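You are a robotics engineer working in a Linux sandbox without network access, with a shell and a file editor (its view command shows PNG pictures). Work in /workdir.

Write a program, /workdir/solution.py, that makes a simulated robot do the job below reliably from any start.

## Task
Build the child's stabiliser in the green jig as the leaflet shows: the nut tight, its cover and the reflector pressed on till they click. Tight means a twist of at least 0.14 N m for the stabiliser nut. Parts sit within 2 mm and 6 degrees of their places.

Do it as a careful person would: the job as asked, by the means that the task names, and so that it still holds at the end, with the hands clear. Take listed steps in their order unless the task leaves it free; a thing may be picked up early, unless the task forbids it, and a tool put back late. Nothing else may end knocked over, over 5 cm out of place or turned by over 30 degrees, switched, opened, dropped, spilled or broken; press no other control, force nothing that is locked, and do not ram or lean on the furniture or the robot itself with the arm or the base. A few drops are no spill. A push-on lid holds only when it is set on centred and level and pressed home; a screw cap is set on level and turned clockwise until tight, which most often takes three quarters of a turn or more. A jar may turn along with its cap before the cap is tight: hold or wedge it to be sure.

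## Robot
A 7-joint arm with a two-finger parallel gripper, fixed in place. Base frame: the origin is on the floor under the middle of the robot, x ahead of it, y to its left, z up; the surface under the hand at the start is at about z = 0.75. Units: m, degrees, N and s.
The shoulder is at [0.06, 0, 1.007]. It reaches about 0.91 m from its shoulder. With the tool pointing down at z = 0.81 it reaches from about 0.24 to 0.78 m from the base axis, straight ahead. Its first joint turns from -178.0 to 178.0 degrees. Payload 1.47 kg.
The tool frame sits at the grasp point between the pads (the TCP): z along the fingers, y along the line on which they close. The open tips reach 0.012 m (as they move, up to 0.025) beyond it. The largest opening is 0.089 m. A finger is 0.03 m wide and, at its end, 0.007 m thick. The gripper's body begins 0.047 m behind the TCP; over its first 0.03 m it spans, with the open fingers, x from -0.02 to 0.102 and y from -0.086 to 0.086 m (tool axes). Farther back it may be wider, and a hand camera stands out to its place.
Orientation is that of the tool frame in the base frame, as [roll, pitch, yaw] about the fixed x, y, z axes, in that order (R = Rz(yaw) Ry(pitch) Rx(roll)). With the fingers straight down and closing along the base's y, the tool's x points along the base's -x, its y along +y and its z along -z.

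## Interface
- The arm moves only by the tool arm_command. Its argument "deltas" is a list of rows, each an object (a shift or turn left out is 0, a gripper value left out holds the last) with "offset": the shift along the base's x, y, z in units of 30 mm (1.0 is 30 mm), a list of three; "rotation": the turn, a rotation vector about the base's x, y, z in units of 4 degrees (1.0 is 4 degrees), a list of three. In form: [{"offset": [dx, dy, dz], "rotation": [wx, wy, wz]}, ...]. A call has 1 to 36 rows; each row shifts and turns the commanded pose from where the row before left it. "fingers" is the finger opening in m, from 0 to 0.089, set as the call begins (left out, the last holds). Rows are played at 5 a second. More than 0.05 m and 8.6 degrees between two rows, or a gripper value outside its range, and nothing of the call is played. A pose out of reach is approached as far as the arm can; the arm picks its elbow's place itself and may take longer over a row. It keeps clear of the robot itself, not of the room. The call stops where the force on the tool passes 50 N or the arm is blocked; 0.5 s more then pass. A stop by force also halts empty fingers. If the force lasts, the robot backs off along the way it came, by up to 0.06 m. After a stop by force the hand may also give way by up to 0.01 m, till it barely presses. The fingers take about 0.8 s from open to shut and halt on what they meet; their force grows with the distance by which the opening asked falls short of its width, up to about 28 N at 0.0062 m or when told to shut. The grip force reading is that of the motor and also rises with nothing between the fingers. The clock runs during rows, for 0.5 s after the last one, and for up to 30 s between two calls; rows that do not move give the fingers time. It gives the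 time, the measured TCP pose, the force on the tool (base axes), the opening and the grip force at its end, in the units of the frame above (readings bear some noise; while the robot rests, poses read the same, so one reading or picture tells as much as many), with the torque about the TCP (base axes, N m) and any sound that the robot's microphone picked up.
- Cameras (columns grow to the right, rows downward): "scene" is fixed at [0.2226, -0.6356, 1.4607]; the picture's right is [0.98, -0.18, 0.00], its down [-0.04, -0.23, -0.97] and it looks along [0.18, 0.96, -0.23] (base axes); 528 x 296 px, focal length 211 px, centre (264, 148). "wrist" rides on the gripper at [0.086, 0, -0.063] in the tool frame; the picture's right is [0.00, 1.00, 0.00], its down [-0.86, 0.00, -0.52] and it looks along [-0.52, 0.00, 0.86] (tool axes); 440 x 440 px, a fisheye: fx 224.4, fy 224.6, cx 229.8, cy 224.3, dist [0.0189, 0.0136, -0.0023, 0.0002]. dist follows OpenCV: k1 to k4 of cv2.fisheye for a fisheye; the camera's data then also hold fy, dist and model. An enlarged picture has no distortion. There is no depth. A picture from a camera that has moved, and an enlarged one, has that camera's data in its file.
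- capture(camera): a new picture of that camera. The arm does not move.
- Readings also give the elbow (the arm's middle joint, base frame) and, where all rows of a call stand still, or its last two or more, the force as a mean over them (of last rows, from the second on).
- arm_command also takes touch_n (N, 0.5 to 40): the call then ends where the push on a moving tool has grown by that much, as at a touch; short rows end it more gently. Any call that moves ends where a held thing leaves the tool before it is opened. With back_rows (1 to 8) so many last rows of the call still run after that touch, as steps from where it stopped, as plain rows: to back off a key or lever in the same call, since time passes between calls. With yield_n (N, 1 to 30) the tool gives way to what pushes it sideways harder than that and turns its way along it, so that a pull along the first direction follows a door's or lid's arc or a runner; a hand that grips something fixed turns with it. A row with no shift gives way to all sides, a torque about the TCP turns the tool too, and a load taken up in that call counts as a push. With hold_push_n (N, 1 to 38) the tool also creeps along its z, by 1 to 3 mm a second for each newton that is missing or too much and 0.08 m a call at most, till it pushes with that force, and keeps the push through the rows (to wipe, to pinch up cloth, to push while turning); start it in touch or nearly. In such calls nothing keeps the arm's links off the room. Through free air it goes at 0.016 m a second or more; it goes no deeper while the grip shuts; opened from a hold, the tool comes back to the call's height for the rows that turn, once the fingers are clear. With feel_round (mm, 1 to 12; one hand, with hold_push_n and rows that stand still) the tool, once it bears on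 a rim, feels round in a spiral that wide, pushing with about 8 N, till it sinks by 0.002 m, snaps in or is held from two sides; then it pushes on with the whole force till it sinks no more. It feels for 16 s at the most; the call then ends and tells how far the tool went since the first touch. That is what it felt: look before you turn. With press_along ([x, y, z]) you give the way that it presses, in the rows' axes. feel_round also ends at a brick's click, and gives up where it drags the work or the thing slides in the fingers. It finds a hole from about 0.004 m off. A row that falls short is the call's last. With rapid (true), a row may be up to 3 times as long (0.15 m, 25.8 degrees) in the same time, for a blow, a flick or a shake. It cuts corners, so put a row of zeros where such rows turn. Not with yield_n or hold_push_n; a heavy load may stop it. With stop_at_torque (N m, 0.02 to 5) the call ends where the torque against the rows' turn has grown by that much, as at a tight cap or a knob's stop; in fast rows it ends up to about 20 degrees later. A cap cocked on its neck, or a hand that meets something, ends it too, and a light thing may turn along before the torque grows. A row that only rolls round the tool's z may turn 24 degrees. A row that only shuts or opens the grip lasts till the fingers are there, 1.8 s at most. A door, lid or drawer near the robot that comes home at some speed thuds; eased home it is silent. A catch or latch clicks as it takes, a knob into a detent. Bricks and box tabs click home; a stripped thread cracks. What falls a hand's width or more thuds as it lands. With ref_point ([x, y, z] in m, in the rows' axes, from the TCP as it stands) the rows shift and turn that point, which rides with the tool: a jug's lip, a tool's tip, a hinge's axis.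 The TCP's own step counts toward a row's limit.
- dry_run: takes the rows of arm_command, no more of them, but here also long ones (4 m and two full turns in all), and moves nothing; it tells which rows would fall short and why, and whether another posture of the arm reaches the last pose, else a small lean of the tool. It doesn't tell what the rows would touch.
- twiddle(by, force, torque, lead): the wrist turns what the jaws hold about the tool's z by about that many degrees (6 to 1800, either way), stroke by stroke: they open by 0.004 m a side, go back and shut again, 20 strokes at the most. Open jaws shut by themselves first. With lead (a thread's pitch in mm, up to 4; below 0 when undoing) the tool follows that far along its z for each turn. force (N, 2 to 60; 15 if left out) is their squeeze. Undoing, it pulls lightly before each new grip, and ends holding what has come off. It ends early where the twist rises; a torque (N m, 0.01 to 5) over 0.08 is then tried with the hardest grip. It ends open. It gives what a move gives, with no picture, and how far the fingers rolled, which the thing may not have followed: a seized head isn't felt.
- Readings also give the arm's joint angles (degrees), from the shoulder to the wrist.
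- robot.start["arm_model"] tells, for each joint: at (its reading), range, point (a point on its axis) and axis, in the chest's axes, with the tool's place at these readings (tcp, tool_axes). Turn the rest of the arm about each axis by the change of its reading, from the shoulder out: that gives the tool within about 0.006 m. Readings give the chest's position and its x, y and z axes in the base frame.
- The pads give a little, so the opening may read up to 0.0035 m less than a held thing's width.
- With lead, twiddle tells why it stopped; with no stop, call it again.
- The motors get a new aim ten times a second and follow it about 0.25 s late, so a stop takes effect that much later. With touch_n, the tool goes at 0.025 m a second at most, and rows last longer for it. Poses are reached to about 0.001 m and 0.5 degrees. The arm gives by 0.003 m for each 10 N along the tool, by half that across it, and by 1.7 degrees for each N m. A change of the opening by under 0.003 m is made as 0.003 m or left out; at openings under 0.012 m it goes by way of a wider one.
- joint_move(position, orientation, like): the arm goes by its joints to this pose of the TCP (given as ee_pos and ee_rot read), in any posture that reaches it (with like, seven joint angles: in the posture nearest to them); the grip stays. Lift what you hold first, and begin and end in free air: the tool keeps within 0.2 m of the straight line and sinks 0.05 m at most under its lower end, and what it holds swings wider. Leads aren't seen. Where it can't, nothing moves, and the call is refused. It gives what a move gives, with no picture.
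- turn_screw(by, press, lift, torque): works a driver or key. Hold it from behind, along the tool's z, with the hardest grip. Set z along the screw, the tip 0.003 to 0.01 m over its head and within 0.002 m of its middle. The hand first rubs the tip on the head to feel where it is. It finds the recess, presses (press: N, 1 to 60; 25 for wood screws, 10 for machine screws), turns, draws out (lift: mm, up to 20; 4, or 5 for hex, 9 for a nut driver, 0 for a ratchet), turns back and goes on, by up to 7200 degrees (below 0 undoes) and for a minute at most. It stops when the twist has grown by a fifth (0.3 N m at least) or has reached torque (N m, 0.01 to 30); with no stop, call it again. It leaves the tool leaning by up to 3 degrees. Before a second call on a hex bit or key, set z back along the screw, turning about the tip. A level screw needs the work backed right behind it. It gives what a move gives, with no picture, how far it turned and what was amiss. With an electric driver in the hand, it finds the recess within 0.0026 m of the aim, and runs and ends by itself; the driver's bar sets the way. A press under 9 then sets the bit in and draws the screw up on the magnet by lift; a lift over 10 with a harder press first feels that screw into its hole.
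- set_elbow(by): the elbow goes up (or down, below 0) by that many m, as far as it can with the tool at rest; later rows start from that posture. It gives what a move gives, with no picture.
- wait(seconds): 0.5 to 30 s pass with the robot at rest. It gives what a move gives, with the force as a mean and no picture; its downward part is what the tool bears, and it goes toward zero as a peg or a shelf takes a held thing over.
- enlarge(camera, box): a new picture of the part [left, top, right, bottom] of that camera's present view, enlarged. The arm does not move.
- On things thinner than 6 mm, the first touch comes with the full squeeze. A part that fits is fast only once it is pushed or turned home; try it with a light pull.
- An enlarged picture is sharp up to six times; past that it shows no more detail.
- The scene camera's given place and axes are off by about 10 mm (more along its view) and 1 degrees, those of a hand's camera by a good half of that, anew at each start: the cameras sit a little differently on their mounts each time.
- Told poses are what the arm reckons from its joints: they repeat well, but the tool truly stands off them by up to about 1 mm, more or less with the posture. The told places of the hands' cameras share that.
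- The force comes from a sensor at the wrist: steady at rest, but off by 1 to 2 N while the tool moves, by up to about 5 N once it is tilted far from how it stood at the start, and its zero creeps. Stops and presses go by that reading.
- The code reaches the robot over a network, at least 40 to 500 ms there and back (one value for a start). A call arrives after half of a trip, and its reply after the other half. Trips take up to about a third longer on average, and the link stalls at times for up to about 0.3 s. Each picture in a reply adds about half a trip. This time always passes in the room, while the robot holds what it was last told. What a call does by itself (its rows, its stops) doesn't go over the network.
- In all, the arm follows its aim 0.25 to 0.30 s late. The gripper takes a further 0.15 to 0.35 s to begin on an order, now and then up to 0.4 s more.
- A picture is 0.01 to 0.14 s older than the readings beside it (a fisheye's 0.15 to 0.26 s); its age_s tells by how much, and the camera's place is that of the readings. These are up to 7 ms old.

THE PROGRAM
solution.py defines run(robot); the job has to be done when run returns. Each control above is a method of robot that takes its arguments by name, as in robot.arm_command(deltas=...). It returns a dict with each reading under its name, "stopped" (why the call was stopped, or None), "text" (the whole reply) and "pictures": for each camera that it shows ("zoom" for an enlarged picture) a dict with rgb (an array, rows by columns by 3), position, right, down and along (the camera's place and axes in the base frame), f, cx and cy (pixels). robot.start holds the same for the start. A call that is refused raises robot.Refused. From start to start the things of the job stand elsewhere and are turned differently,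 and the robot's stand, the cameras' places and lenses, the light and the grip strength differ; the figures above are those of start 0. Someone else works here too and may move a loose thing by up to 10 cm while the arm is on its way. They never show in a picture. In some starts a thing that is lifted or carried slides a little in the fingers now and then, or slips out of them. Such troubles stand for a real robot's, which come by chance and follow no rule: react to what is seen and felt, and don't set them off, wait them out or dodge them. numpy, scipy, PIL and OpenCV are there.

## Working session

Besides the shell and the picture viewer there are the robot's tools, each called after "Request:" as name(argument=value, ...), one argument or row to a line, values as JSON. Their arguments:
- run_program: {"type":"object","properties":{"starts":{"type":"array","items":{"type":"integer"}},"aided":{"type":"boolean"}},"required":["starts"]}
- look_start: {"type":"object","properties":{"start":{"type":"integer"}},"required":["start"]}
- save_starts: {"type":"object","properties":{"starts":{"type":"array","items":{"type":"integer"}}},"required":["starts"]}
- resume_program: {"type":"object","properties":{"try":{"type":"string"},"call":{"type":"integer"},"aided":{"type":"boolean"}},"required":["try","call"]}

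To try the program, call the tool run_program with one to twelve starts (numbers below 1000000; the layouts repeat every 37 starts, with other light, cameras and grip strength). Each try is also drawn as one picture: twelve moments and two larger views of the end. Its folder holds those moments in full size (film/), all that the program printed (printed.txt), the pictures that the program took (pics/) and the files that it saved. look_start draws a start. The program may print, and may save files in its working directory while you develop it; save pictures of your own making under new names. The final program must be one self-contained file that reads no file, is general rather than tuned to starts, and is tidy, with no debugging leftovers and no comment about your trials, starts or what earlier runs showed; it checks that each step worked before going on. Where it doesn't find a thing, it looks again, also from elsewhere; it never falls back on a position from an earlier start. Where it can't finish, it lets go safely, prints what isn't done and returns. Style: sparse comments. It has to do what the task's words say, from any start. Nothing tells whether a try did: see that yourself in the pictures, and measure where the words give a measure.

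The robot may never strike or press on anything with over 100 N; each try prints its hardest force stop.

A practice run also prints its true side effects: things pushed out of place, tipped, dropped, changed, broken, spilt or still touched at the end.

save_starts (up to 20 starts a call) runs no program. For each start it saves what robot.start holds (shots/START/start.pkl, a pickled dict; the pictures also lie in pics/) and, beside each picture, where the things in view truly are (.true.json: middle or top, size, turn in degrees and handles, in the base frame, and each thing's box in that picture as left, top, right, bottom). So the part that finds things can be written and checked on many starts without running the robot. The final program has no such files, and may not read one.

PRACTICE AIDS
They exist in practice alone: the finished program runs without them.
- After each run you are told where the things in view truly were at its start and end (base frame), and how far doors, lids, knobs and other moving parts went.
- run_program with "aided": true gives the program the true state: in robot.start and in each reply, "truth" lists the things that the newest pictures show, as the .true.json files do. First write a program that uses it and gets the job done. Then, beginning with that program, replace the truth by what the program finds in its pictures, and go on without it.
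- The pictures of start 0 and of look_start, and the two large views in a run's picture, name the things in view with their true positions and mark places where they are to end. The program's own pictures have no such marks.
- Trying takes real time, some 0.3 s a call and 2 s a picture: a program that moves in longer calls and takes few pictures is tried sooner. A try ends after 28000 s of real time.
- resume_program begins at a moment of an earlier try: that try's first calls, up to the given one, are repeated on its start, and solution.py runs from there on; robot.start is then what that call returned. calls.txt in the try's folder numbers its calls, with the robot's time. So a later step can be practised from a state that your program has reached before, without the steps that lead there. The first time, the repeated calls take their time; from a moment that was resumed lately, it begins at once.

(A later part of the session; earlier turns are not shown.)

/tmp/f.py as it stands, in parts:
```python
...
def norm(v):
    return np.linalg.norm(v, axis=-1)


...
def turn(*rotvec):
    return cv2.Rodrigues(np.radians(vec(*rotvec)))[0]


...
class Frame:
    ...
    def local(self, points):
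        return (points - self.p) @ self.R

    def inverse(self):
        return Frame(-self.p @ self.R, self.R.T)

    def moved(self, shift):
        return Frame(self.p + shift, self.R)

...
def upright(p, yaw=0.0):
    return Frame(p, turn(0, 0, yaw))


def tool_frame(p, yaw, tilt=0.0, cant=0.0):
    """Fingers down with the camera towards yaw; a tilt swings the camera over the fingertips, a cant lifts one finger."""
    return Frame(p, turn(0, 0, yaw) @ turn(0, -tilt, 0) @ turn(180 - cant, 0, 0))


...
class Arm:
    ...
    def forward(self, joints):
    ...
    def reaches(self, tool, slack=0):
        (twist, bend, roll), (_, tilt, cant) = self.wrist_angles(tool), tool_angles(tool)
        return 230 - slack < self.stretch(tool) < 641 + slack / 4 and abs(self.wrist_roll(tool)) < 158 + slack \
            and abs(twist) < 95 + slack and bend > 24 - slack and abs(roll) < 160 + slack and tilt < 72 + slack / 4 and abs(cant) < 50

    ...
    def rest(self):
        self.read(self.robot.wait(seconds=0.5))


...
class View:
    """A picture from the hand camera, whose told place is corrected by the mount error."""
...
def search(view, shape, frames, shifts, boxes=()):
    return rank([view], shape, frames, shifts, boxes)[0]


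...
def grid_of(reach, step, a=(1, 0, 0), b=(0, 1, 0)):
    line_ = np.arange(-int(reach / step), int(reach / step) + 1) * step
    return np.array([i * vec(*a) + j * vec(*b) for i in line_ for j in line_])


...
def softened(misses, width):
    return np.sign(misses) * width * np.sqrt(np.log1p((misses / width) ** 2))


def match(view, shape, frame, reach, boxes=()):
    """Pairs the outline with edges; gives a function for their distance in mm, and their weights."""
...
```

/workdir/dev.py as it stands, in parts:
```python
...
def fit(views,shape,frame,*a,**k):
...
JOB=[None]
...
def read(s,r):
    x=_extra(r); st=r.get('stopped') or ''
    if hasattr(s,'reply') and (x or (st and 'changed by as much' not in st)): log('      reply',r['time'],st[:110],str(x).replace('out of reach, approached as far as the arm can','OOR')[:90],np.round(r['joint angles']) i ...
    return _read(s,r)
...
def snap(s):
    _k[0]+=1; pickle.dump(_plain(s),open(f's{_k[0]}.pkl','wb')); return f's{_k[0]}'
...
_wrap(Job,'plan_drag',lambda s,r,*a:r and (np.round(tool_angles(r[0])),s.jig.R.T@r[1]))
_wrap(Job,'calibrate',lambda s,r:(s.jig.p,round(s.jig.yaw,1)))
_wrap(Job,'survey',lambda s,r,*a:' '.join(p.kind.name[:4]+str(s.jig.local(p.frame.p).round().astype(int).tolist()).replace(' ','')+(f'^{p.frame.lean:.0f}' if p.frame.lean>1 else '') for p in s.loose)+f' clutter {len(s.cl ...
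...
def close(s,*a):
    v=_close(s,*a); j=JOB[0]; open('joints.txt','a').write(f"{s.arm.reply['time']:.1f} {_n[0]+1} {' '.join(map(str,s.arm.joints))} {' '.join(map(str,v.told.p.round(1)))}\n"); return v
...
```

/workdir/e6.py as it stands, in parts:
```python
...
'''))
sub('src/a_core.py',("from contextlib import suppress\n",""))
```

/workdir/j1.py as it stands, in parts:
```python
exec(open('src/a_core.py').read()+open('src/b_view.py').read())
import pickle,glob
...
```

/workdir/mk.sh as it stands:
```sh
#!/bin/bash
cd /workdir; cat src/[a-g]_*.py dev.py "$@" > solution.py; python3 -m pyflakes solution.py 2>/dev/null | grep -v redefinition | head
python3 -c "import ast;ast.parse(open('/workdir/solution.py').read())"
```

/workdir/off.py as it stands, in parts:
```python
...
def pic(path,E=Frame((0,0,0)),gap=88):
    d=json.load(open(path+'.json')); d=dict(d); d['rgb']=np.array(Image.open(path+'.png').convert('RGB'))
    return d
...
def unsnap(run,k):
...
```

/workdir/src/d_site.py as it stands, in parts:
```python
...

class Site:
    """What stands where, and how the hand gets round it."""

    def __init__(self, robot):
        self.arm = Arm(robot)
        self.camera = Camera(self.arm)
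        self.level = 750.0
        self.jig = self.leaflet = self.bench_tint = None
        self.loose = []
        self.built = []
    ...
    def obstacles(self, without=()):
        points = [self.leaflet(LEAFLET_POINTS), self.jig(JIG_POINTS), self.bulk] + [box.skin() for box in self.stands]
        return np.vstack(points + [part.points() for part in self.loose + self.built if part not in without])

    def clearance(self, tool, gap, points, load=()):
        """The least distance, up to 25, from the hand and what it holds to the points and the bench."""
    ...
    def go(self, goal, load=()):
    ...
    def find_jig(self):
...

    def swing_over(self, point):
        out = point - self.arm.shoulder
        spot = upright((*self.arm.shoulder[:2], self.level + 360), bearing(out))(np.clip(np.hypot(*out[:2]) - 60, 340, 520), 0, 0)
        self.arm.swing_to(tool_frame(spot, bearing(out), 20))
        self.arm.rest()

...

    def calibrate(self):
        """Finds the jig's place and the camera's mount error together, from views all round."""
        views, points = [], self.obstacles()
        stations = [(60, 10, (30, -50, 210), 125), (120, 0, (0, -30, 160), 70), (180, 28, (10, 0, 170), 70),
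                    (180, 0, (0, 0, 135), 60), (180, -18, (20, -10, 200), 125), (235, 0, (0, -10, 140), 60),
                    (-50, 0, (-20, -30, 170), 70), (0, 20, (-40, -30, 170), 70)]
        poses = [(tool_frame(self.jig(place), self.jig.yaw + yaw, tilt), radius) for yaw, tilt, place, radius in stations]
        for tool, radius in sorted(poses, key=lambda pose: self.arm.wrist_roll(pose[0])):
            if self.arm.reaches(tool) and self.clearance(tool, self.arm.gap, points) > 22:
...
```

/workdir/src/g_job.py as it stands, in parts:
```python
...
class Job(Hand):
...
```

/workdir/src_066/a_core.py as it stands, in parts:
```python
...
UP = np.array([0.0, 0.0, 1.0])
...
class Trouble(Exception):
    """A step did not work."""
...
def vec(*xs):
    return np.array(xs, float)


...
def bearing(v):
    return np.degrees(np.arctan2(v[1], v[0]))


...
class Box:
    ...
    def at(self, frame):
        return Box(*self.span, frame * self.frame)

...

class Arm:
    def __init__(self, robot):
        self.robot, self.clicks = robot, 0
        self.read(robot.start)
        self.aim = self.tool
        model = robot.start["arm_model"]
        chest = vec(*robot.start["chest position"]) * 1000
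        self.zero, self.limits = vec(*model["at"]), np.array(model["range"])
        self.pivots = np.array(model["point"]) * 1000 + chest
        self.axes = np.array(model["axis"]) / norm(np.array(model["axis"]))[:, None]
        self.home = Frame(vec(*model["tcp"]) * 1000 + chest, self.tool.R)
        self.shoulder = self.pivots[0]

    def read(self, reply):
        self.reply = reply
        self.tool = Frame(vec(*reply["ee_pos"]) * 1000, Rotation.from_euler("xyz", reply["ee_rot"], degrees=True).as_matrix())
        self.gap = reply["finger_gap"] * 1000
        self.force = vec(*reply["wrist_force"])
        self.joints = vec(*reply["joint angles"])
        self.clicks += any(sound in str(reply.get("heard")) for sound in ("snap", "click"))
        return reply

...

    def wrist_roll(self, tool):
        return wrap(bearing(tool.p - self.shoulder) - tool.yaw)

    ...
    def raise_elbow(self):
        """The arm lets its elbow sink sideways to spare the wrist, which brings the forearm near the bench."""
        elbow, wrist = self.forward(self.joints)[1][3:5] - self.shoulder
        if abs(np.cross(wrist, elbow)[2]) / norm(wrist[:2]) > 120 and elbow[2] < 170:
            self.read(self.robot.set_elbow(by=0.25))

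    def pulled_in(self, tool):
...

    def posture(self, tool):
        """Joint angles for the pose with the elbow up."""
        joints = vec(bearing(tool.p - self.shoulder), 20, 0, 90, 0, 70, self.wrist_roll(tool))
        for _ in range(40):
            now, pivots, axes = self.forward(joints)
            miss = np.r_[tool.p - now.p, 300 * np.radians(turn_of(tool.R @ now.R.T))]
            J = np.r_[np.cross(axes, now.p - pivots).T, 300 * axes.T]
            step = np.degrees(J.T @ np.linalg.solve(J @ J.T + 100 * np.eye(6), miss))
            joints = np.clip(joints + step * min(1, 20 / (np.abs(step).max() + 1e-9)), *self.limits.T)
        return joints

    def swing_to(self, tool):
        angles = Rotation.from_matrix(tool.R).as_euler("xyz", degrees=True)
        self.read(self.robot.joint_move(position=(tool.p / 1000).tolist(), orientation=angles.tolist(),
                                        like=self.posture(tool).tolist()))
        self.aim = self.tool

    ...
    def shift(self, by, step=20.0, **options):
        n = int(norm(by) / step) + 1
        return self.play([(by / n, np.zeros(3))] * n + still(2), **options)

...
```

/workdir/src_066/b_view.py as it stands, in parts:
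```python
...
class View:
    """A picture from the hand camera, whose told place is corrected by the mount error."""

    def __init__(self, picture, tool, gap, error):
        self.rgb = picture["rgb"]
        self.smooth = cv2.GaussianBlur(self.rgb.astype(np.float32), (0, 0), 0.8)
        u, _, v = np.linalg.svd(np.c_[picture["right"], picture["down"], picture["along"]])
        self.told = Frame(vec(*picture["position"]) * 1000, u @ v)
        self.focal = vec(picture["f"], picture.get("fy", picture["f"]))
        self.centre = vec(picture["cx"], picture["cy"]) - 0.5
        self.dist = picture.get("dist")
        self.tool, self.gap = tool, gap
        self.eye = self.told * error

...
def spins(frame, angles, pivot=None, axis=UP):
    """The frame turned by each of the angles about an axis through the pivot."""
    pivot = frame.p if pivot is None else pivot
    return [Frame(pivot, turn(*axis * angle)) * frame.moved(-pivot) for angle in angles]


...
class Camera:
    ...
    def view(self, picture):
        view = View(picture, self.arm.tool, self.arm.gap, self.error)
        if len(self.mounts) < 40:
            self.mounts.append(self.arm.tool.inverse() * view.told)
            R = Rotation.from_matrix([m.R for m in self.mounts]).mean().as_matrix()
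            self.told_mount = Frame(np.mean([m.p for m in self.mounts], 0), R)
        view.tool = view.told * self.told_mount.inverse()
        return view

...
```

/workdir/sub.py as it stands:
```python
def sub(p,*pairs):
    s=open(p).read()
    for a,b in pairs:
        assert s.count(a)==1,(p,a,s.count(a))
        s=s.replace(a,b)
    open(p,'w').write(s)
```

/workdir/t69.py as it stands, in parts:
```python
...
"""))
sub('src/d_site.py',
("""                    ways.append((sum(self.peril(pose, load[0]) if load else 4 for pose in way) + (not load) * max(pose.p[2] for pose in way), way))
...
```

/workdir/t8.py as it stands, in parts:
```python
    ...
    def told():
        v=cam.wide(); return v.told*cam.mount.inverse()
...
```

```bash
cd /workdir && cat > t73.py <<'EOF'
from off import *
def data(run,snaprun):
    s=unsnap(snaprun,1)
    fs=sorted(glob.glob(f'/workdir/runs/{run}/pics/*_zoom.png')); J=np.loadtxt(f'/workdir/runs/{run}/joints.txt'); assert len(fs)==len(J)
    vs=[]
    for f,j in zip(fs,J):
        d=pic(f[:-4]); v=View(d,None,88.,s.camera.error); v.tool=v.told*s.camera.told_mount.inverse(); v.q=j[2:9]; assert norm(v.told.p-j[9:])<0.3; vs.append(v)
    return s,vs
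def skew(arm,q,d):
    return arm.forward(q+d)[0]*arm.forward(q)[0].inverse()
def calib(s,views,sig,reaches=(1.0,0.6,0.4,0.3),jig0=None):
    jig0=jig0 or s.jig; seen=[]
    for view in views:
        view.eye=view.told*s.camera.error
        way = search(view, jig_shape, [jig0], grid_of(5, 0.4))
        seen.append(fit([view], jig_shape, way, (3, 3, 6, 1, 1, 2), (1.5, 1.0, 0.6))[0])
    kin=[s.arm.forward(v.q)[1:] for v in views]
    def eyes(x):
        o=[]
        for v,(pv,ax) in zip(views,kin):
            w=np.radians(x[10:,None]*sig)*ax
            o.append(Frame(v.told.p+np.cross(w,v.told.p-pv).sum(0),turn(*np.degrees(w.sum(0)))@v.told.R)*Frame(x[4:7], turn(*x[7:10])))
        return o
    x=np.zeros(17)
    for reach in reaches:
        pairs = [match(view, jig_shape, way, reach) for view, way in zip(views, seen)]
        def misses(x):
            jig=jig0.moved(x[:3]) * upright((0, 0, 0), x[3])
            return np.concatenate([softened(miss(jig, e), reach) * weight for e, (miss, weight) in zip(eyes(x), pairs)] + [x[4:7] / 20, x[7:10] / 3,x[10:]/PR])
        r = least_squares(misses, x, method="lm"); x=r.x
        jig=jig0.moved(x[:3]) * upright((0, 0, 0), x[3])
        for view,e in zip(views,eyes(x)): view.eye=e
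        seen = [fit([view], jig_shape, jig, (0.4, 0.4, 0.4, 0, 0, 0), (0.6,))[0] for view in views]
    return jig,x,r.cost,seen
PR=3
if __name__=='__main__':
  for n in (129,128):
    s,vs=data(f'069_start{n}',f'067_start{n}')
    print(np.array([v.q for v in vs[1:9]]).round())
    for name,views in (('cal',vs[1:9]),('all',vs[1:])):
        for sig in (0,0.1,0.3):
            jig,x,c,seen=calib(s,views,sig)
            print(n,name,sig,jig.p,round(jig.yaw,2),x[4:10],x[10:]*sig,'cost',round(c,1),'rms',np.sqrt(np.mean([norm(w.p-jig.p)**2 for w in seen])).round(2))
EOF
python3 t73.py
```

```text
[[  46.    6.   -6.  123.    0.   50. -150.]
 [  50.    2.   -4.  119.  -20.   60.  -79.]
 [  41.   12.  -14.  112.   32.   69. -123.]
 [  52.    9.  -12.  121.    2.   50.  -96.]
 [  54.    1.  -13.  126.    0.   53.  -35.]
 [  47.  -12.   -9.  134.   -7.   49.   28.]
 [  46.    2.    8.  124.  -24.   60.  112.]
 [  40.   -0.    3.  126.    0.   54.  138.]]
129 cal 0 [425.37 310.73 753.58] -45.32 [ 5.6   3.91 -6.71 -0.13 -0.53  0.14] [0. 0. 0. 0. 0. 0. 0.] cost 27.3 rms 0.5
129 cal 0.1 [425.85 309.57 749.98] -45.1 [ 5.    3.06 -5.89 -0.18 -0.34 -0.03] [ 0.    0.33 -0.08  0.   -0.1  -0.16 -0.  ] cost 23.9 rms 0.5
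129 cal 0.3 [425.56 309.13 748.9 ] -45.1 [ 4.88  2.92 -5.88 -0.21 -0.31 -0.05] [ 0.02  0.46 -0.11  0.01 -0.11 -0.17  0.01] cost 22.9 rms 0.52
129 all 0 [425.66 309.75 752.97] -46.07 [ 5.14  2.6  -7.49 -0.58 -0.46  1.05] [0. 0. 0. 0. 0. 0. 0.] cost 202.6 rms 1.03
129 all 0.1 [424.4  310.97 749.84] -45.24 [ 5.35  3.03 -6.29 -0.26 -0.47  0.11] [-0.01  0.42  0.11 -0.07  0.02 -0.08 -0.  ] cost 64.6 rms 0.38
129 all 0.3 [424.74 310.56 749.83] -45.31 [ 5.36  3.04 -6.3  -0.26 -0.47  0.13] [-0.07  0.43  0.11 -0.08  0.02 -0.07 -0.02] cost 63.8 rms 0.39
[[  45.   15.    3.  111.   -1.   54. -143.]
 [  58.   12.   -7.  106.  -18.   66.  -75.]
 [  38.   18.   -4.  105.   32.   66. -115.]
 [  52.   17.   -6.  110.    2.   54.  -90.]
 [  57.   10.  -10.  115.    2.   55.  -30.]
 [  56.   -3.  -10.  124.   -7.   51.   35.]
 [  68.   13.   -9.  110.  -20.   64.  114.]
 [  62.    9.  -13.  114.    2.   57.  142.]]
128 cal 0 [424.17 381.79 750.41] -45.27 [ 7.6   1.09 -0.49 -0.32 -0.38  0.2 ] [0. 0. 0. 0. 0. 0. 0.] cost 18.9 rms 0.32
128 cal 0.1 [422.53 382.7  750.64] -45.18 [ 7.85  1.17 -0.84 -0.36 -0.46  0.23] [ 0.   -0.01  0.18  0.01  0.01  0.05 -0.  ] cost 18.5 rms 0.35
128 cal 0.3 [421.27 383.44 750.33] -45.03 [ 7.88  1.04 -0.81 -0.39 -0.46  0.21] [ 0.01 -0.03  0.33  0.09 -0.    0.01  0.01] cost 18.2 rms 0.36
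128 all 0 [424.17 381.67 750.07] -45.2 [ 6.83  0.35 -0.59 -0.48 -0.2   0.26] [0. 0. 0. 0. 0. 0. 0.] cost 66.4 rms 0.37
128 all 0.1 [423.74 381.69 749.96] -45.04 [ 6.66  0.53 -0.58 -0.43 -0.16  0.25] [ 0.   -0.04  0.04  0.09 -0.04 -0.05 -0.03] cost 51.9 rms 0.41
128 all 0.3 [423.59 381.82 749.96] -45.02 [ 7.02  0.55 -0.56 -0.43 -0.28  0.45] [ 0.02 -0.04  0.04  0.09 -0.04 -0.05 -0.27] cost 51.5 rms 0.41
```

```bash
cd /workdir && cat > x3.py <<'EOF'

def build(self):
    JOB[0]=self; self.find_jig(); self.calibrate(); arm=self.arm; snap(self)
    def elbow(by): arm.read(arm.robot.set_elbow(by=by)); arm.rest()
    def look(tag):
        self.camera.close(self.jig(5,0,12),60); open('tags.txt','a').write(tag+'\n')
    for side in (1,-1):
        self.go(tool_frame(self.jig(0,-60,330),self.jig.yaw+120))
        tool=arm.tool; q=arm.joints.copy(); q[0]-=side*35; q[2]=side*45
        arm.read(arm.robot.joint_move(position=(tool.p/1000).tolist(),orientation=Rotation.from_matrix(tool.R).as_euler('xyz',degrees=True).tolist(),like=q.tolist())); arm.aim=arm.tool
        for yaw,tilt,place in ((120,0,(0,-30,160)),(180,0,(0,0,135)),(200,0,(0,0,110)),(150,20,(0,0,110))):
            t=tool_frame(self.jig(place),self.jig.yaw+yaw,tilt)
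            if not arm.reaches(t): continue
            self.go(t); look(f'{side} {yaw} 0')
            for by in (-0.04,-0.06):
                elbow(by); look(f'{side} {yaw} {by}')
            elbow(0.25)
Job.build=build
Job.stand_clear=lambda s:None
EOF
./mk.sh x3.py
```

```text
(no output)
```

Request:
run_program(
  starts=[129,117,109,120,131,104],
)

```text
start 129: the program ran to its end; ended at 152 s after 111 calls; force stops 0; side effects: none; picture: runs/070_start129/film.png
truly, at the start (base frame, m): stabiliser axle bolt middle [0.433, 0.2, 0.782], turned -127.0 degrees; stabiliser washer middle [0.556, 0.088, 0.771], turned -38.0 degrees; brass wheel bush middle [0.381, 0.387, 0.767], turned 134.0 degrees; pink stabiliser wheel middle [0.344, 0.598, 0.766], turned -97.0 degrees; stabiliser washer middle [0.591, 0.06, 0.771], turned -38.0 degrees; white stabiliser leg middle [0.663, 0.108, 0.79], turned -36.0 degrees; stabiliser washer middle [0.627, 0.032, 0.771], turned -38.0 degrees; stabiliser nut middle [0.335, 0.32, 0.754], turned -152.0 degrees; black nut cover middle [0.531, 0.271, 0.759], turned -62.0 degrees; round orange reflector middle [0.561, 0.203, 0.758], turned -156.0 degrees; washer peg board middle [0.591, 0.06, 0.762], turned -38.0 degrees
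truly, at the end (base frame, m): stabiliser axle bolt middle [0.433, 0.2, 0.782], turned -127.0 degrees; brass wheel bush middle [0.381, 0.387, 0.767], turned 134.0 degrees; pink stabiliser wheel middle [0.344, 0.598, 0.766], turned -97.0 degrees; white stabiliser leg middle [0.663, 0.108, 0.79], turned -36.0 degrees; stabiliser nut middle [0.335, 0.32, 0.754], turned -152.0 degrees; round orange reflector middle [0.561, 0.203, 0.758], turned -156.0 degrees; stabiliser leaflet middle [0.592, 0.394, 0.883], turned -45.0 degrees; washer peg board middle [0.591, 0.06, 0.762], turned -38.0 degrees; leg rest middle [0.658, 0.111, 0.778], turned -36.0 degrees
The stabiliser is built.

start 117: the program ran to its end; ended at 170 s after 108 calls; force stops 0; side effects: none; picture: runs/070_start117/film.png
truly, at the start (base frame, m): stabiliser axle bolt middle [0.606, -0.261, 0.782], turned 149.0 degrees; stabiliser washer middle [0.198, -0.604, 0.771], turned -132.0 degrees; brass wheel bush middle [0.479, -0.402, 0.767], turned -105.0 degrees; pink stabiliser wheel middle [0.7, -0.353, 0.766], turned -78.0 degrees; stabiliser washer middle [0.168, -0.638, 0.771], turned -132.0 degrees; white stabiliser leg middle [0.213, -0.713, 0.79], turned -137.0 degrees; stabiliser washer middle [0.138, -0.671, 0.771], turned -132.0 degrees; round orange reflector middle [0.237, -0.547, 0.757], turned -101.0 degrees
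truly, at the end (base frame, m): stabiliser axle bolt middle [0.606, -0.261, 0.782], turned 149.0 degrees; brass wheel bush middle [0.479, -0.402, 0.767], turned -105.0 degrees; pink stabiliser wheel middle [0.7, -0.353, 0.766], turned -78.0 degrees; white stabiliser leg middle [0.213, -0.713, 0.79], turned -137.0 degrees; stabiliser nut middle [0.293, -0.507, 0.754], turned -4.0 degrees; black nut cover middle [0.373, -0.564, 0.759], turned 36.0 degrees; round orange reflector middle [0.237, -0.547, 0.757], turned -101.0 degrees; stabiliser leaflet middle [0.5, -0.627, 0.883], turned -135.0 degrees; washer peg board middle [0.168, -0.638, 0.762], turned -132.0 degrees; leg rest middle [0.217, -0.709, 0.778], turned -137.0 degrees
The stabiliser is built.

start 109: the program ran to its end; ended at 140 s after 108 calls; force stops 0; side effects: none; picture: runs/070_start109/film.png
truly, at the start (base frame, m): stabiliser axle bolt middle [0.341, 0.533, 0.782], turned 112.0 degrees; stabiliser washer middle [0.522, 0.383, 0.771], turned -49.0 degrees; brass wheel bush middle [0.464, 0.542, 0.767], turned 124.0 degrees; pink stabiliser wheel middle [0.24, 0.8, 0.766], turned 102.0 degrees; stabiliser washer middle [0.551, 0.35, 0.771], turned -49.0 degrees; white stabiliser leg middle [0.637, 0.361, 0.79], turned -43.0 degrees; stabiliser washer middle [0.581, 0.316, 0.771], turned -49.0 degrees; stabiliser nut middle [0.253, 0.58, 0.754], turned 131.0 degrees; black nut cover middle [0.417, 0.435, 0.759], turned -65.0 degrees; round orange reflector middle [0.796, 0.449, 0.757], turned -5.0 degrees
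truly, at the end (base frame, m): stabiliser axle bolt middle [0.341, 0.533, 0.782], turned 112.0 degrees; brass wheel bush middle [0.464, 0.542, 0.767], turned 124.0 degrees; pink stabiliser wheel middle [0.24, 0.8, 0.766], turned 102.0 degrees; stabiliser nut middle [0.253, 0.58, 0.754], turned 131.0 degrees; black nut cover middle [0.417, 0.435, 0.759], turned -65.0 degrees; stabiliser leaflet middle [0.556, 0.641, 0.883], turned -45.0 degrees; washer peg board middle [0.551, 0.35, 0.762], turned -49.0 degrees; leg rest middle [0.633, 0.365, 0.778], turned -43.0 degrees
The stabiliser is built.

start 120: the program ran to its end; ended at 147 s after 106 calls; force stops 0; side effects: none; picture: runs/070_start120/film.png
truly, at the start (base frame, m): stabiliser axle bolt middle [0.291, 0.756, 0.782], turned 48.0 degrees; stabiliser washer middle [0.376, 0.258, 0.771], turned -37.0 degrees; brass wheel bush middle [0.205, 0.535, 0.767], turned 127.0 degrees; pink stabiliser wheel middle [0.09, 0.636, 0.766], turned -61.0 degrees; stabiliser washer middle [0.412, 0.231, 0.771], turned -37.0 degrees; white stabiliser leg middle [0.499, 0.267, 0.79], turned -45.0 degrees; stabiliser washer middle [0.448, 0.204, 0.771], turned -37.0 degrees; stabiliser nut middle [0.244, 0.723, 0.754], turned 144.0 degrees; black nut cover middle [0.132, 0.49, 0.759], turned 134.0 degrees; round orange reflector middle [0.613, 0.207, 0.757], turned -177.0 degrees; stabiliser leaflet middle [0.447, 0.517, 0.883], turned -47.0 degrees; washer peg board middle [0.412, 0.231, 0.762], turned -37.0 degrees; leg rest middle [0.495, 0.271, 0.778], turned -45.0 degrees; reflector rest middle [0.601, 0.29, 0.756], turned -45.0 degrees
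truly, at the end (base frame, m): stabiliser axle bolt middle [0.291, 0.756, 0.782], turned 48.0 degrees; brass wheel bush middle [0.205, 0.535, 0.767], turned 127.0 degrees; pink stabiliser wheel middle [0.09, 0.636, 0.766], turned -61.0 degrees; white stabiliser leg middle [0.499, 0.267, 0.79], turned -45.0 degrees; stabiliser nut middle [0.244, 0.723, 0.754], turned 144.0 degrees; black nut cover middle [0.132, 0.49, 0.759], turned 134.0 degrees; stabiliser leaflet middle [0.447, 0.517, 0.883], turned -47.0 degrees; washer peg board middle [0.412, 0.231, 0.762], turned -37.0 degrees; leg rest middle [0.495, 0.271, 0.778], turned -45.0 degrees
The stabiliser is built.

start 131: the program ran to its end; ended at 140 s after 108 calls; force stops 0; side effects: none; picture: runs/070_start131/film.png
truly, at the start (base frame, m): stabiliser axle bolt middle [0.286, 0.561, 0.782], turned 168.0 degrees; stabiliser washer middle [0.605, 0.246, 0.771], turned -31.0 degrees; brass wheel bush middle [0.202, 0.655, 0.767], turned 105.0 degrees; pink stabiliser wheel middle [0.34, 0.791, 0.766], turned -69.0 degrees; stabiliser washer middle [0.643, 0.223, 0.771], turned -31.0 degrees; white stabiliser leg middle [0.707, 0.273, 0.79], turned -43.0 degrees; stabiliser washer middle [0.682, 0.199, 0.771], turned -31.0 degrees; stabiliser nut middle [0.338, 0.602, 0.754], turned 87.0 degrees; black nut cover middle [0.28, 0.696, 0.759], turned -33.0 degrees; round orange reflector middle [0.832, 0.374, 0.757], turned 15.0 degrees; washer peg board middle [0.643, 0.223, 0.762], turned -31.0 degrees; stabiliser leaflet middle [0.62, 0.568, 0.883], turned -46.0 degrees
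truly, at the end (base frame, m): stabiliser axle bolt middle [0.286, 0.561, 0.782], turned 168.0 degrees; brass wheel bush middle [0.202, 0.655, 0.767], turned 105.0 degrees; pink stabiliser wheel middle [0.34, 0.791, 0.766], turned -69.0 degrees; stabiliser nut middle [0.338, 0.602, 0.754], turned 87.0 degrees; black nut cover middle [0.28, 0.696, 0.759], turned -33.0 degrees; stabiliser leaflet middle [0.62, 0.568, 0.883], turned -46.0 degrees; washer peg board middle [0.643, 0.223, 0.762], turned -31.0 degrees; leg rest middle [0.703, 0.277, 0.778], turned -43.0 degrees
The stabiliser is built.

start 104: the program ran to its end; ended at 140 s after 108 calls; force stops 0; side effects: none; picture: runs/070_start104/film.png
truly, at the start (base frame, m): stabiliser axle bolt middle [0.361, 0.739, 0.782], turned -62.0 degrees; stabiliser washer middle [0.5, 0.225, 0.771], turned -50.0 degrees; brass wheel bush middle [0.306, 0.392, 0.767], turned 46.0 degrees; pink stabiliser wheel middle [0.191, 0.593, 0.766], turned -41.0 degrees; stabiliser washer middle [0.529, 0.191, 0.771], turned -50.0 degrees; white stabiliser leg middle [0.591, 0.24, 0.79], turned -43.0 degrees; stabiliser washer middle [0.558, 0.156, 0.771], turned -50.0 degrees; black nut cover middle [0.308, 0.53, 0.759], turned 62.0 degrees; round orange reflector middle [0.339, 0.355, 0.757], turned 112.0 degrees; washer peg board middle [0.529, 0.191, 0.762], turned -50.0 degrees; leg rest middle [0.587, 0.244, 0.778], turned -43.0 degrees; reflector rest middle [0.672, 0.29, 0.756], turned -45.0 degrees; hand brush middle [0.778, 0.212, 0.789], turned 50.0 degrees
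truly, at the end (base frame, m): stabiliser axle bolt middle [0.361, 0.739, 0.782], turned -62.0 degrees; brass wheel bush middle [0.306, 0.392, 0.767], turned 46.0 degrees; pink stabiliser wheel middle [0.191, 0.593, 0.766], turned -41.0 degrees; white stabiliser leg middle [0.591, 0.24, 0.79], turned -43.0 degrees; stabiliser nut middle [0.084, 0.663, 0.754], turned -175.0 degrees; black nut cover middle [0.308, 0.53, 0.759], turned 62.0 degrees; round orange reflector middle [0.339, 0.355, 0.757], turned 112.0 degrees; stabiliser leaflet middle [0.521, 0.535, 0.883], turned -45.0 degrees; washer peg board middle [0.529, 0.191, 0.762], turned -50.0 degrees; leg rest middle [0.587, 0.244, 0.778], turned -43.0 degrees; reflector rest middle [0.672, 0.29, 0.756], turned -45.0 degrees
The stabiliser is built.
```

```bash
cd /workdir && cat > t74.py <<'EOF'
import t73
from t73 import *
def skewed(s,v,x,sig):
    pv,ax=s.arm.forward(v.q)[1:]; w=np.radians(x[10:,None]*sig)*ax
    return Frame(v.told.p+np.cross(w,v.told.p-pv).sum(0),turn(*np.degrees(w.sum(0)))@v.told.R)*Frame(x[4:7], turn(*x[7:10]))
def errs(s,views,jig,x,sig):
    o=[]
    for v in views:
        v.eye=skewed(s,v,x,sig)
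        w=search(v,jig_shape,[jig],grid_of(5,0.4)); f,sup=fit([v],jig_shape,w,(2,2,2,0.3,0.3,1),(1,0.5,0.3))
        p=f(0,0,18); r=p-v.eye.p; q=v.eye.p+r*(jig.p[2]+18-v.eye.p[2])/r[2]
        o.append(np.r_[jig.local(q)[:2],jig.local(p)-(0,0,18)])
    return np.array(o)
if __name__=='__main__':
  for n in map(int,sys.argv[1:]):
    run=f'070_start{n}'; s,vs=data(run,run); tags=open(f'runs/{run}/tags.txt').read().split('\n')[:-1]
    val=vs[-len(tags):]; cal=vs[1:-len(tags)]; T=dict(zip(tags,val))
    print(n,'j3 cal',[int(v.q[2]) for v in cal],'val',[int(v.q[2]) for v in val])
    sets={'cal':cal,'one':cal+[T['1 180 -0.04'],T['1 180 -0.06']],'one2':cal+[T['1 120 -0.06'],T['1 180 -0.04'],T['1 180 -0.06']],'both':cal+[T['1 180 -0.06'],T['-1 120 -0.06']],'all':cal+val}
    for name,sig in (('cal',0),('one',0.02),('one',0.05),('one2',0.03),('both',0.03),('both',0.06),('all',0.05)):
        jig,x,c,seen=calib(s,sets[name],sig); e=errs(s,val,jig,x,sig); h=len(e)//2
        rms=lambda a:np.sqrt((a**2).sum(1).mean()).round(2)
        print(f'  {name:5s}{sig:5.2f}',jig.p,x[11:16]*sig,'level',rms(e[:h,:2]),rms(e[h:,:2]),'max',norm(e[:,:2]).max().round(1),'3d',rms(e[:,2:4]),rms(e[:,4:]),flush=True)
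EOF
(OMP_NUM_THREADS=1 python3 t74.py 129 117 109 > a1.out &  OMP_NUM_THREADS=1 python3 t74.py 120 131 104 > a2.out; wait); cat a1.out a2.out
```

```text
129 j3 cal [-5, -3, -12, -10, -12, -7, 8, 3] val [36, 36, 36, 38, 80, 89, 53, 77, 87, 38, 78, 85, 0, -14, -84, -99, -92, -85, -14, -74, -86, -46, -81, -90]
  cal   0.00 [425.46 310.64 753.25] [0. 0. 0. 0. 0.] level 1.42 2.52 max 4.3 3d 1.81 2.07
  one   0.02 [424.22 310.03 751.08] [ 0.21  0.08  0.09 -0.07 -0.06] level 0.46 1.2 max 2.2 3d 0.72 0.74
  one   0.05 [423.61 310.71 750.18] [ 0.31  0.15  0.08  0.   -0.11] level 0.31 0.73 max 1.2 3d 0.56 0.45
  one2  0.03 [423.87 310.22 750.55] [ 0.31  0.11  0.06 -0.03 -0.06] level 0.28 0.67 max 1.2 3d 0.46 0.44
  both  0.03 [424.25 309.92 750.68] [ 0.37  0.05 -0.03 -0.03  0.  ] level 0.24 0.3 max 0.5 3d 0.25 0.5
  both  0.06 [424.07 310.16 750.33] [ 0.41  0.08 -0.03 -0.   -0.02] level 0.21 0.33 max 0.7 3d 0.28 0.49
  all   0.05 [424.47 310.48 750.92] [ 0.41  0.08 -0.08 -0.03 -0.02] level 0.15 0.16 max 0.3 3d 0.16 0.38
117 j3 cal [5, -6, 5, -1, -10, -18, -21, -25] val [31, 66, 84, 30, 63, 82, 22, 59, 77, 25, 58, 75, -28, -67, -85, -23, -60, -79, -14, -55, -78, -24, -60, -79]
  cal   0.00 [ 417.76 -459.03  750.17] [0. 0. 0. 0. 0.] level 0.27 0.25 max 0.5 3d 0.32 0.55
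  one   0.02 [ 417.61 -459.04  750.27] [ 0.01 -0.01 -0.01 -0.01  0.02] level 0.25 0.25 max 0.5 3d 0.29 0.53
  one   0.05 [ 417.36 -459.03  750.26] [ 0.04 -0.02 -0.03 -0.01  0.05] level 0.25 0.28 max 0.5 3d 0.32 0.58
  one2  0.03 [ 417.83 -458.59  750.1 ] [ 0.05  0.01 -0.02  0.06  0.04] level 0.19 0.28 max 0.4 3d 0.27 0.55
  both  0.03 [ 417.56 -459.12  750.06] [ 0.04 -0.01 -0.02 -0.02  0.02] level 0.27 0.2 max 0.5 3d 0.3 0.58
  both  0.06 [ 417.51 -459.16  749.95] [ 0.07 -0.02 -0.04 -0.02  0.02] level 0.27 0.19 max 0.5 3d 0.31 0.56
  all   0.05 [ 417.79 -459.23  750.14] [ 0.05 -0.01 -0.04  0.01  0.01] level 0.17 0.16 max 0.4 3d 0.19 0.6
109 j3 cal [11, -2, 11, 1, -9, -21, -30, -33] val [27, 60, 84, 17, 56, 84, 27, 55, 80, 15, 52, 71, -31, -61, -85, -5, -55, -82, -13, -54, -80, -25, -58, -77]
  cal   0.00 [388.7  559.05 749.92] [0. 0. 0. 0. 0.] level 0.29 0.2 max 0.5 3d 0.37 0.91
  one   0.02 [388.95 559.14 750.11] [-0.02  0.   -0.02 -0.04  0.  ] level 0.27 0.31 max 0.5 3d 0.32 0.86
  one   0.05 [389.35 559.21 750.31] [-0.04 -0.01 -0.03 -0.07 -0.01] level 0.28 0.45 max 0.8 3d 0.37 0.88
  one2  0.03 [389.05 559.19 750.17] [-0.02 -0.   -0.02 -0.04 -0.  ] level 0.27 0.33 max 0.6 3d 0.33 0.9
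  both  0.03 [389.21 559.16 750.28] [-0.03 -0.01 -0.03 -0.06  0.  ] level 0.28 0.43 max 0.8 3d 0.35 0.91
  both  0.06 [389.29 559.21 750.37] [-0.04 -0.01 -0.03 -0.07 -0.  ] level 0.28 0.45 max 0.8 3d 0.36 0.91
  all   0.05 [389.19 558.57 749.81] [-0.06 -0.03  0.03 -0.05  0.03] level 0.19 0.14 max 0.3 3d 0.22 0.69
120 j3 cal [-6, -13, -15, -13, -14, -15, -7] val [29, 84, 92, 70, 81, 90, 52, 73, 84, 35, 76, 83, -10, 84, 92, 71, 81, 90, 5, 67, 82, 52, 75, 82]
  cal   0.00 [282.87 452.18 750.41] [0. 0. 0. 0. 0.] level 0.24 0.35 max 0.5 3d 0.37 0.39
  one   0.02 [282.73 452.3  750.45] [-0.01  0.01  0.01  0.03 -0.02] level 0.24 0.37 max 0.5 3d 0.33 0.34
  one   0.05 [282.24 452.19 750.36] [-0.03  0.04  0.05  0.06 -0.03] level 0.27 0.41 max 0.6 3d 0.36 0.41
  one2  0.03 [282.76 452.41 750.65] [-0.05  0.    0.01  0.03 -0.01] level 0.2 0.32 max 0.5 3d 0.27 0.41
  both  0.03 [282.82 452.42 750.72] [-0.06 -0.    0.01  0.02 -0.01] level 0.2 0.3 max 0.5 3d 0.25 0.4
  both  0.06 [282.6  452.46 750.75] [-0.12  0.02  0.07  0.03 -0.04] level 0.21 0.32 max 0.5 3d 0.24 0.35
  all   0.05 [282.37 452.45 750.95] [-0.06  0.03  0.01  0.05  0.  ] level 0.18 0.19 max 0.4 3d 0.2 0.38
131 j3 cal [8, -4, 8, 0, -11, -21, -31, -36] val [27, 60, 83, 39, 65, 87, 25, 57, 81, 15, 52, 71, -26, -62, -82, -14, -54, -79, -3, -51, -77, -18, -55, -77]
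  cal   0.00 [460.77 488.47 749.81] [0. 0. 0. 0. 0.] level 0.56 0.53 max 1.0 3d 0.54 0.64
  one   0.02 [460.34 488.95 750.75] [-0.09  0.06 -0.01 -0.02  0.04] level 0.38 0.28 max 0.7 3d 0.42 0.63
  one   0.05 [460.48 488.94 751.66] [-0.22  0.04  0.04 -0.01  0.05] level 0.41 0.34 max 0.8 3d 0.48 0.65
  one2  0.03 [460.49 489.02 751.02] [-0.14  0.06  0.01 -0.03  0.02] level 0.34 0.29 max 0.7 3d 0.37 0.53
  both  0.03 [459.83 488.82 750.97] [-0.13  0.06  0.03  0.04  0.08] level 0.43 0.33 max 0.8 3d 0.45 0.62
  both  0.06 [459.92 489.02 751.42] [-0.21  0.06  0.07  0.04  0.06] level 0.44 0.32 max 0.8 3d 0.48 0.74
  all   0.05 [459.44 488.27 750.29] [-0.02  0.07  0.02  0.02  0.11] level 0.16 0.16 max 0.3 3d 0.22 0.46
104 j3 cal [-5, -9, -6, -11, -15, -13, -13, -16] val [-6, -74, -76, -38, -69, -73, -32, -65, -72, -20, -69, -74, -21, -75, -75, -24, -67, -69, -25, -63, -71, -31, -70, -72]
  cal   0.00 [352.77 452.16 750.2 ] [0. 0. 0. 0. 0.] level 0.26 0.33 max 0.6 3d 0.37 0.9
  one   0.02 [352.59 452.71 750.21] [-0.02  0.03 -0.01  0.04 -0.03] level 0.23 0.28 max 0.5 3d 0.35 0.96
  one   0.05 [352.19 452.93 750.04] [-0.03  0.06  0.    0.08 -0.04] level 0.23 0.28 max 0.5 3d 0.37 1.02
  one2  0.03 [352.23 452.97 749.97] [-0.02  0.07 -0.    0.05 -0.05] level 0.22 0.28 max 0.5 3d 0.41 0.97
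  both  0.03 [352.26 452.94 750.  ] [-0.02  0.06  0.    0.05 -0.05] level 0.22 0.28 max 0.5 3d 0.39 0.95
  both  0.06 [351.82 453.05 749.91] [-0.03  0.1   0.02  0.08 -0.04] level 0.23 0.28 max 0.5 3d 0.43 1.03
  all   0.05 [352.81 452.28 749.99] [-0.    0.02  0.01 -0.   -0.03] level 0.15 0.18 max 0.3 3d 0.27 0.72
```

```bash
cd /workdir && cat > t75.py <<'EOF'
from sub import sub
sub('src/a_core.py',
('''class Arm:
    def __init__(self, robot):
        self.robot, self.clicks = robot, 0
        self.read(robot.start)
        self.aim = self.tool
        model = robot.start["arm_model"]
''','''def told_pose(reply):
    return Frame(vec(*reply["ee_pos"]) * 1000, Rotation.from_euler("xyz", reply["ee_rot"], degrees=True).as_matrix())


class Arm:
    """Poses are corrected for the offsets between the joints' readings and their true angles."""

    def __init__(self, robot):
        self.robot, self.clicks = robot, 0
        self.offsets, self.drift = np.zeros(7), np.zeros(3)
        self.aim = told_pose(robot.start)
        model = robot.start["arm_model"]
'''),
('''        self.home = Frame(vec(*model["tcp"]) * 1000 + chest, self.tool.R)
        self.shoulder = self.pivots[0]
''','''        self.home = Frame(vec(*model["tcp"]) * 1000 + chest, self.aim.R)
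        self.shoulder = self.pivots[0]
        self.read(robot.start)
'''),
('''        self.reply = reply
        self.tool = Frame(vec(*reply["ee_pos"]) * 1000, Rotation.from_euler("xyz", reply["ee_rot"], degrees=True).as_matrix())
        self.gap = reply["finger_gap"] * 1000
        self.force = vec(*reply["wrist_force"])
        self.joints = vec(*reply["joint angles"])
''','''        self.reply, told = reply, told_pose(reply)
        self.gap = reply["finger_gap"] * 1000
        self.force = vec(*reply["wrist_force"])
        self.joints = vec(*reply["joint angles"])
        self.tool = self.correction(self.joints, self.offsets) * told
        self.aim, self.drift = self.aim.moved(self.tool.p - told.p - self.drift), self.tool.p - told.p
'''),
('''    def wrist_roll(self, tool):
''','''    def correction(self, joints, offsets):
        return self.forward(joints + offsets)[0] * self.forward(joints)[0].inverse()

    def wrist_roll(self, tool):
'''),
('''            self.read(self.robot.set_elbow(by=0.25))
''','''            self.move_elbow(250)

    def move_elbow(self, rise):
        self.read(self.robot.set_elbow(by=rise / 1000))
        self.rest()
'''),
('''    def posture(self, tool):
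        """Joint angles for the pose with the elbow up."""
        joints = vec(bearing(tool.p - self.shoulder), 20, 0, 90, 0, 70, self.wrist_roll(tool))
''','''    def posture(self, tool, swivel):
        """Joint angles for the pose with the elbow up, swung aside by about that much."""
        joints = vec(bearing(tool.p - self.shoulder) - 0.8 * swivel, 20, swivel, 90, 0, 70, self.wrist_roll(tool))
'''),
('''    def swing_to(self, tool):
''','''    def swing_to(self, tool, swivel):
'''),
('like=self.posture(tool).tolist()','like=self.posture(tool, swivel).tolist()'))
sub('src/b_view.py',
('''    """A picture from the hand camera, whose told place is corrected by the mount error."""

    def __init__(self, picture, tool, gap, error):
''','''    """A picture from the hand camera, whose told place is corrected for the joints' offsets and the mount error."""

    def __init__(self, picture, arm, error):
'''),
('''        self.told = Frame(vec(*picture["position"]) * 1000, u @ v)
''','''        self.told = arm.correction(arm.joints, arm.offsets) * Frame(vec(*picture["position"]) * 1000, u @ v)
'''),
('''        self.tool, self.gap = tool, gap
''','''        self.tool, self.gap, self.joints = arm.tool, arm.gap, arm.joints
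'''),
('View(picture, self.arm.tool, self.arm.gap, self.error)','View(picture, self.arm, self.error)'))
s=open('src/d_site.py').read()
a=s.index('    def calibrate(self):')
s=s[:a]+'''    def view_jig(self, stations, elbow=0):
        """Pictures of the jig from those stations that the hand can get to, with the elbow that much higher."""
        arm, points, views = self.arm, self.obstacles(), []
        poses = [(tool_frame(self.jig(place), self.jig.yaw + yaw, tilt), radius) for yaw, tilt, place, radius in stations]
        for tool, radius in sorted(poses, key=lambda pose: arm.wrist_roll(pose[0])):
            if arm.reaches(tool) and self.clearance(tool, arm.gap, points) > 22:
                self.go(tool)
                if elbow:
                    arm.move_elbow(elbow)
                views.append(self.camera.close(self.jig(radius - 55, 0, 12), radius))
                if elbow:
                    arm.move_elbow(250)
        return views

    def calibrate(self):
        """Finds the jig's place, the camera's mount error and the joints' offsets together,
        from views all round and with the elbow to either side."""
        arm = self.arm
        arm.offsets = np.zeros(7)
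        views = self.view_jig(JIG_STATIONS)
        if len(views) < 4:
            raise Trouble("too few views of the jig")
        for swivel in (45, -45):
            arm.shift(UP * (self.level + 300 - arm.tool.p[2]), step=35)
            self.swing_over(self.jig(0, -60, 0), swivel)
            views += self.view_jig(JIG_STATIONS[:2], -70)
        seen = []
        for view in views:
            way = search(view, jig_shape, spins(self.jig, range(-2, 3)), grid_of(20, 0.8))
            seen.append(fit([view], jig_shape, way, (3, 3, 6, 1, 1, 2), (2.5, 1.2, 0.6))[0])

        def unpack(x):
            error, offsets = Frame(x[4:7], turn(*x[7:10])), np.r_[0, x[10:], 0]
            eyes = [arm.correction(view.joints, offsets) * view.told * error for view in views]
            return self.jig.moved(x[:3]) * upright((0, 0, 0), x[3]), error, offsets, eyes

        x = np.zeros(15)
        for reach in (1.0, 0.6, 0.4, 0.3):
            pairs = [match(view, jig_shape, way, reach) for view, way in zip(views, seen)]

            def misses(x):
                jig, _, _, eyes = unpack(x)
                return np.concatenate([softened(miss(jig, eye), reach) * weight for eye, (miss, weight) in zip(eyes, pairs)]
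                                      + [x[4:7] / 20, x[7:10] / 3, x[10:] / 0.1])

            x = least_squares(misses, x, method="lm").x
            jig, error, offsets, eyes = unpack(x)
            for view, eye in zip(views, eyes):
                view.eye = eye
            seen = [fit([view], jig_shape, jig, (0.4, 0.4, 0.4, 0, 0, 0), (0.6,))[0] for view in views]
        self.jig, self.camera.error, self.level, arm.offsets = jig, error, jig.p[2], offsets
        self.leaflet = self.leaflet.moved(UP * (self.level - self.leaflet.p[2]))
        arm.rest()
        if np.median([norm(way.p - jig.p) for way in seen]) > 0.8:
            raise Trouble("the views of the jig do not agree")


'''
open('src/d_site.py','w').write(s)
sub('src/d_site.py',
('''class Site:
''','''# For each view of the jig: the tool's yaw, tilt and place, and the radius looked at.
JIG_STATIONS = [(180, 0, (0, 0, 135), 60), (120, 0, (0, -30, 160), 70), (60, 10, (30, -50, 210), 125),
                (180, 28, (10, 0, 170), 70), (180, -18, (20, -10, 200), 125), (235, 0, (0, -10, 140), 60),
                (-50, 0, (-20, -30, 170), 70), (0, 20, (-40, -30, 170), 70)]


class Site:
'''),
('def swing_over(self, point):','def swing_over(self, point, swivel=0):'),
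('tool_frame(spot, bearing(out), 20))','tool_frame(spot, bearing(out), 20), swivel)'))
sub('dev.py',("(s.jig.p,round(s.jig.yaw,1))","(s.jig.p,round(s.jig.yaw,1),(s.arm.offsets*100).round())"))
EOF
python3 t75.py; grep -n "\.force\b" src/*.py; python3 mo.py 067_start127 330 80 end 78
```

```text
src/a_core.py:223:        self.force = vec(*reply["wrist_force"])
```

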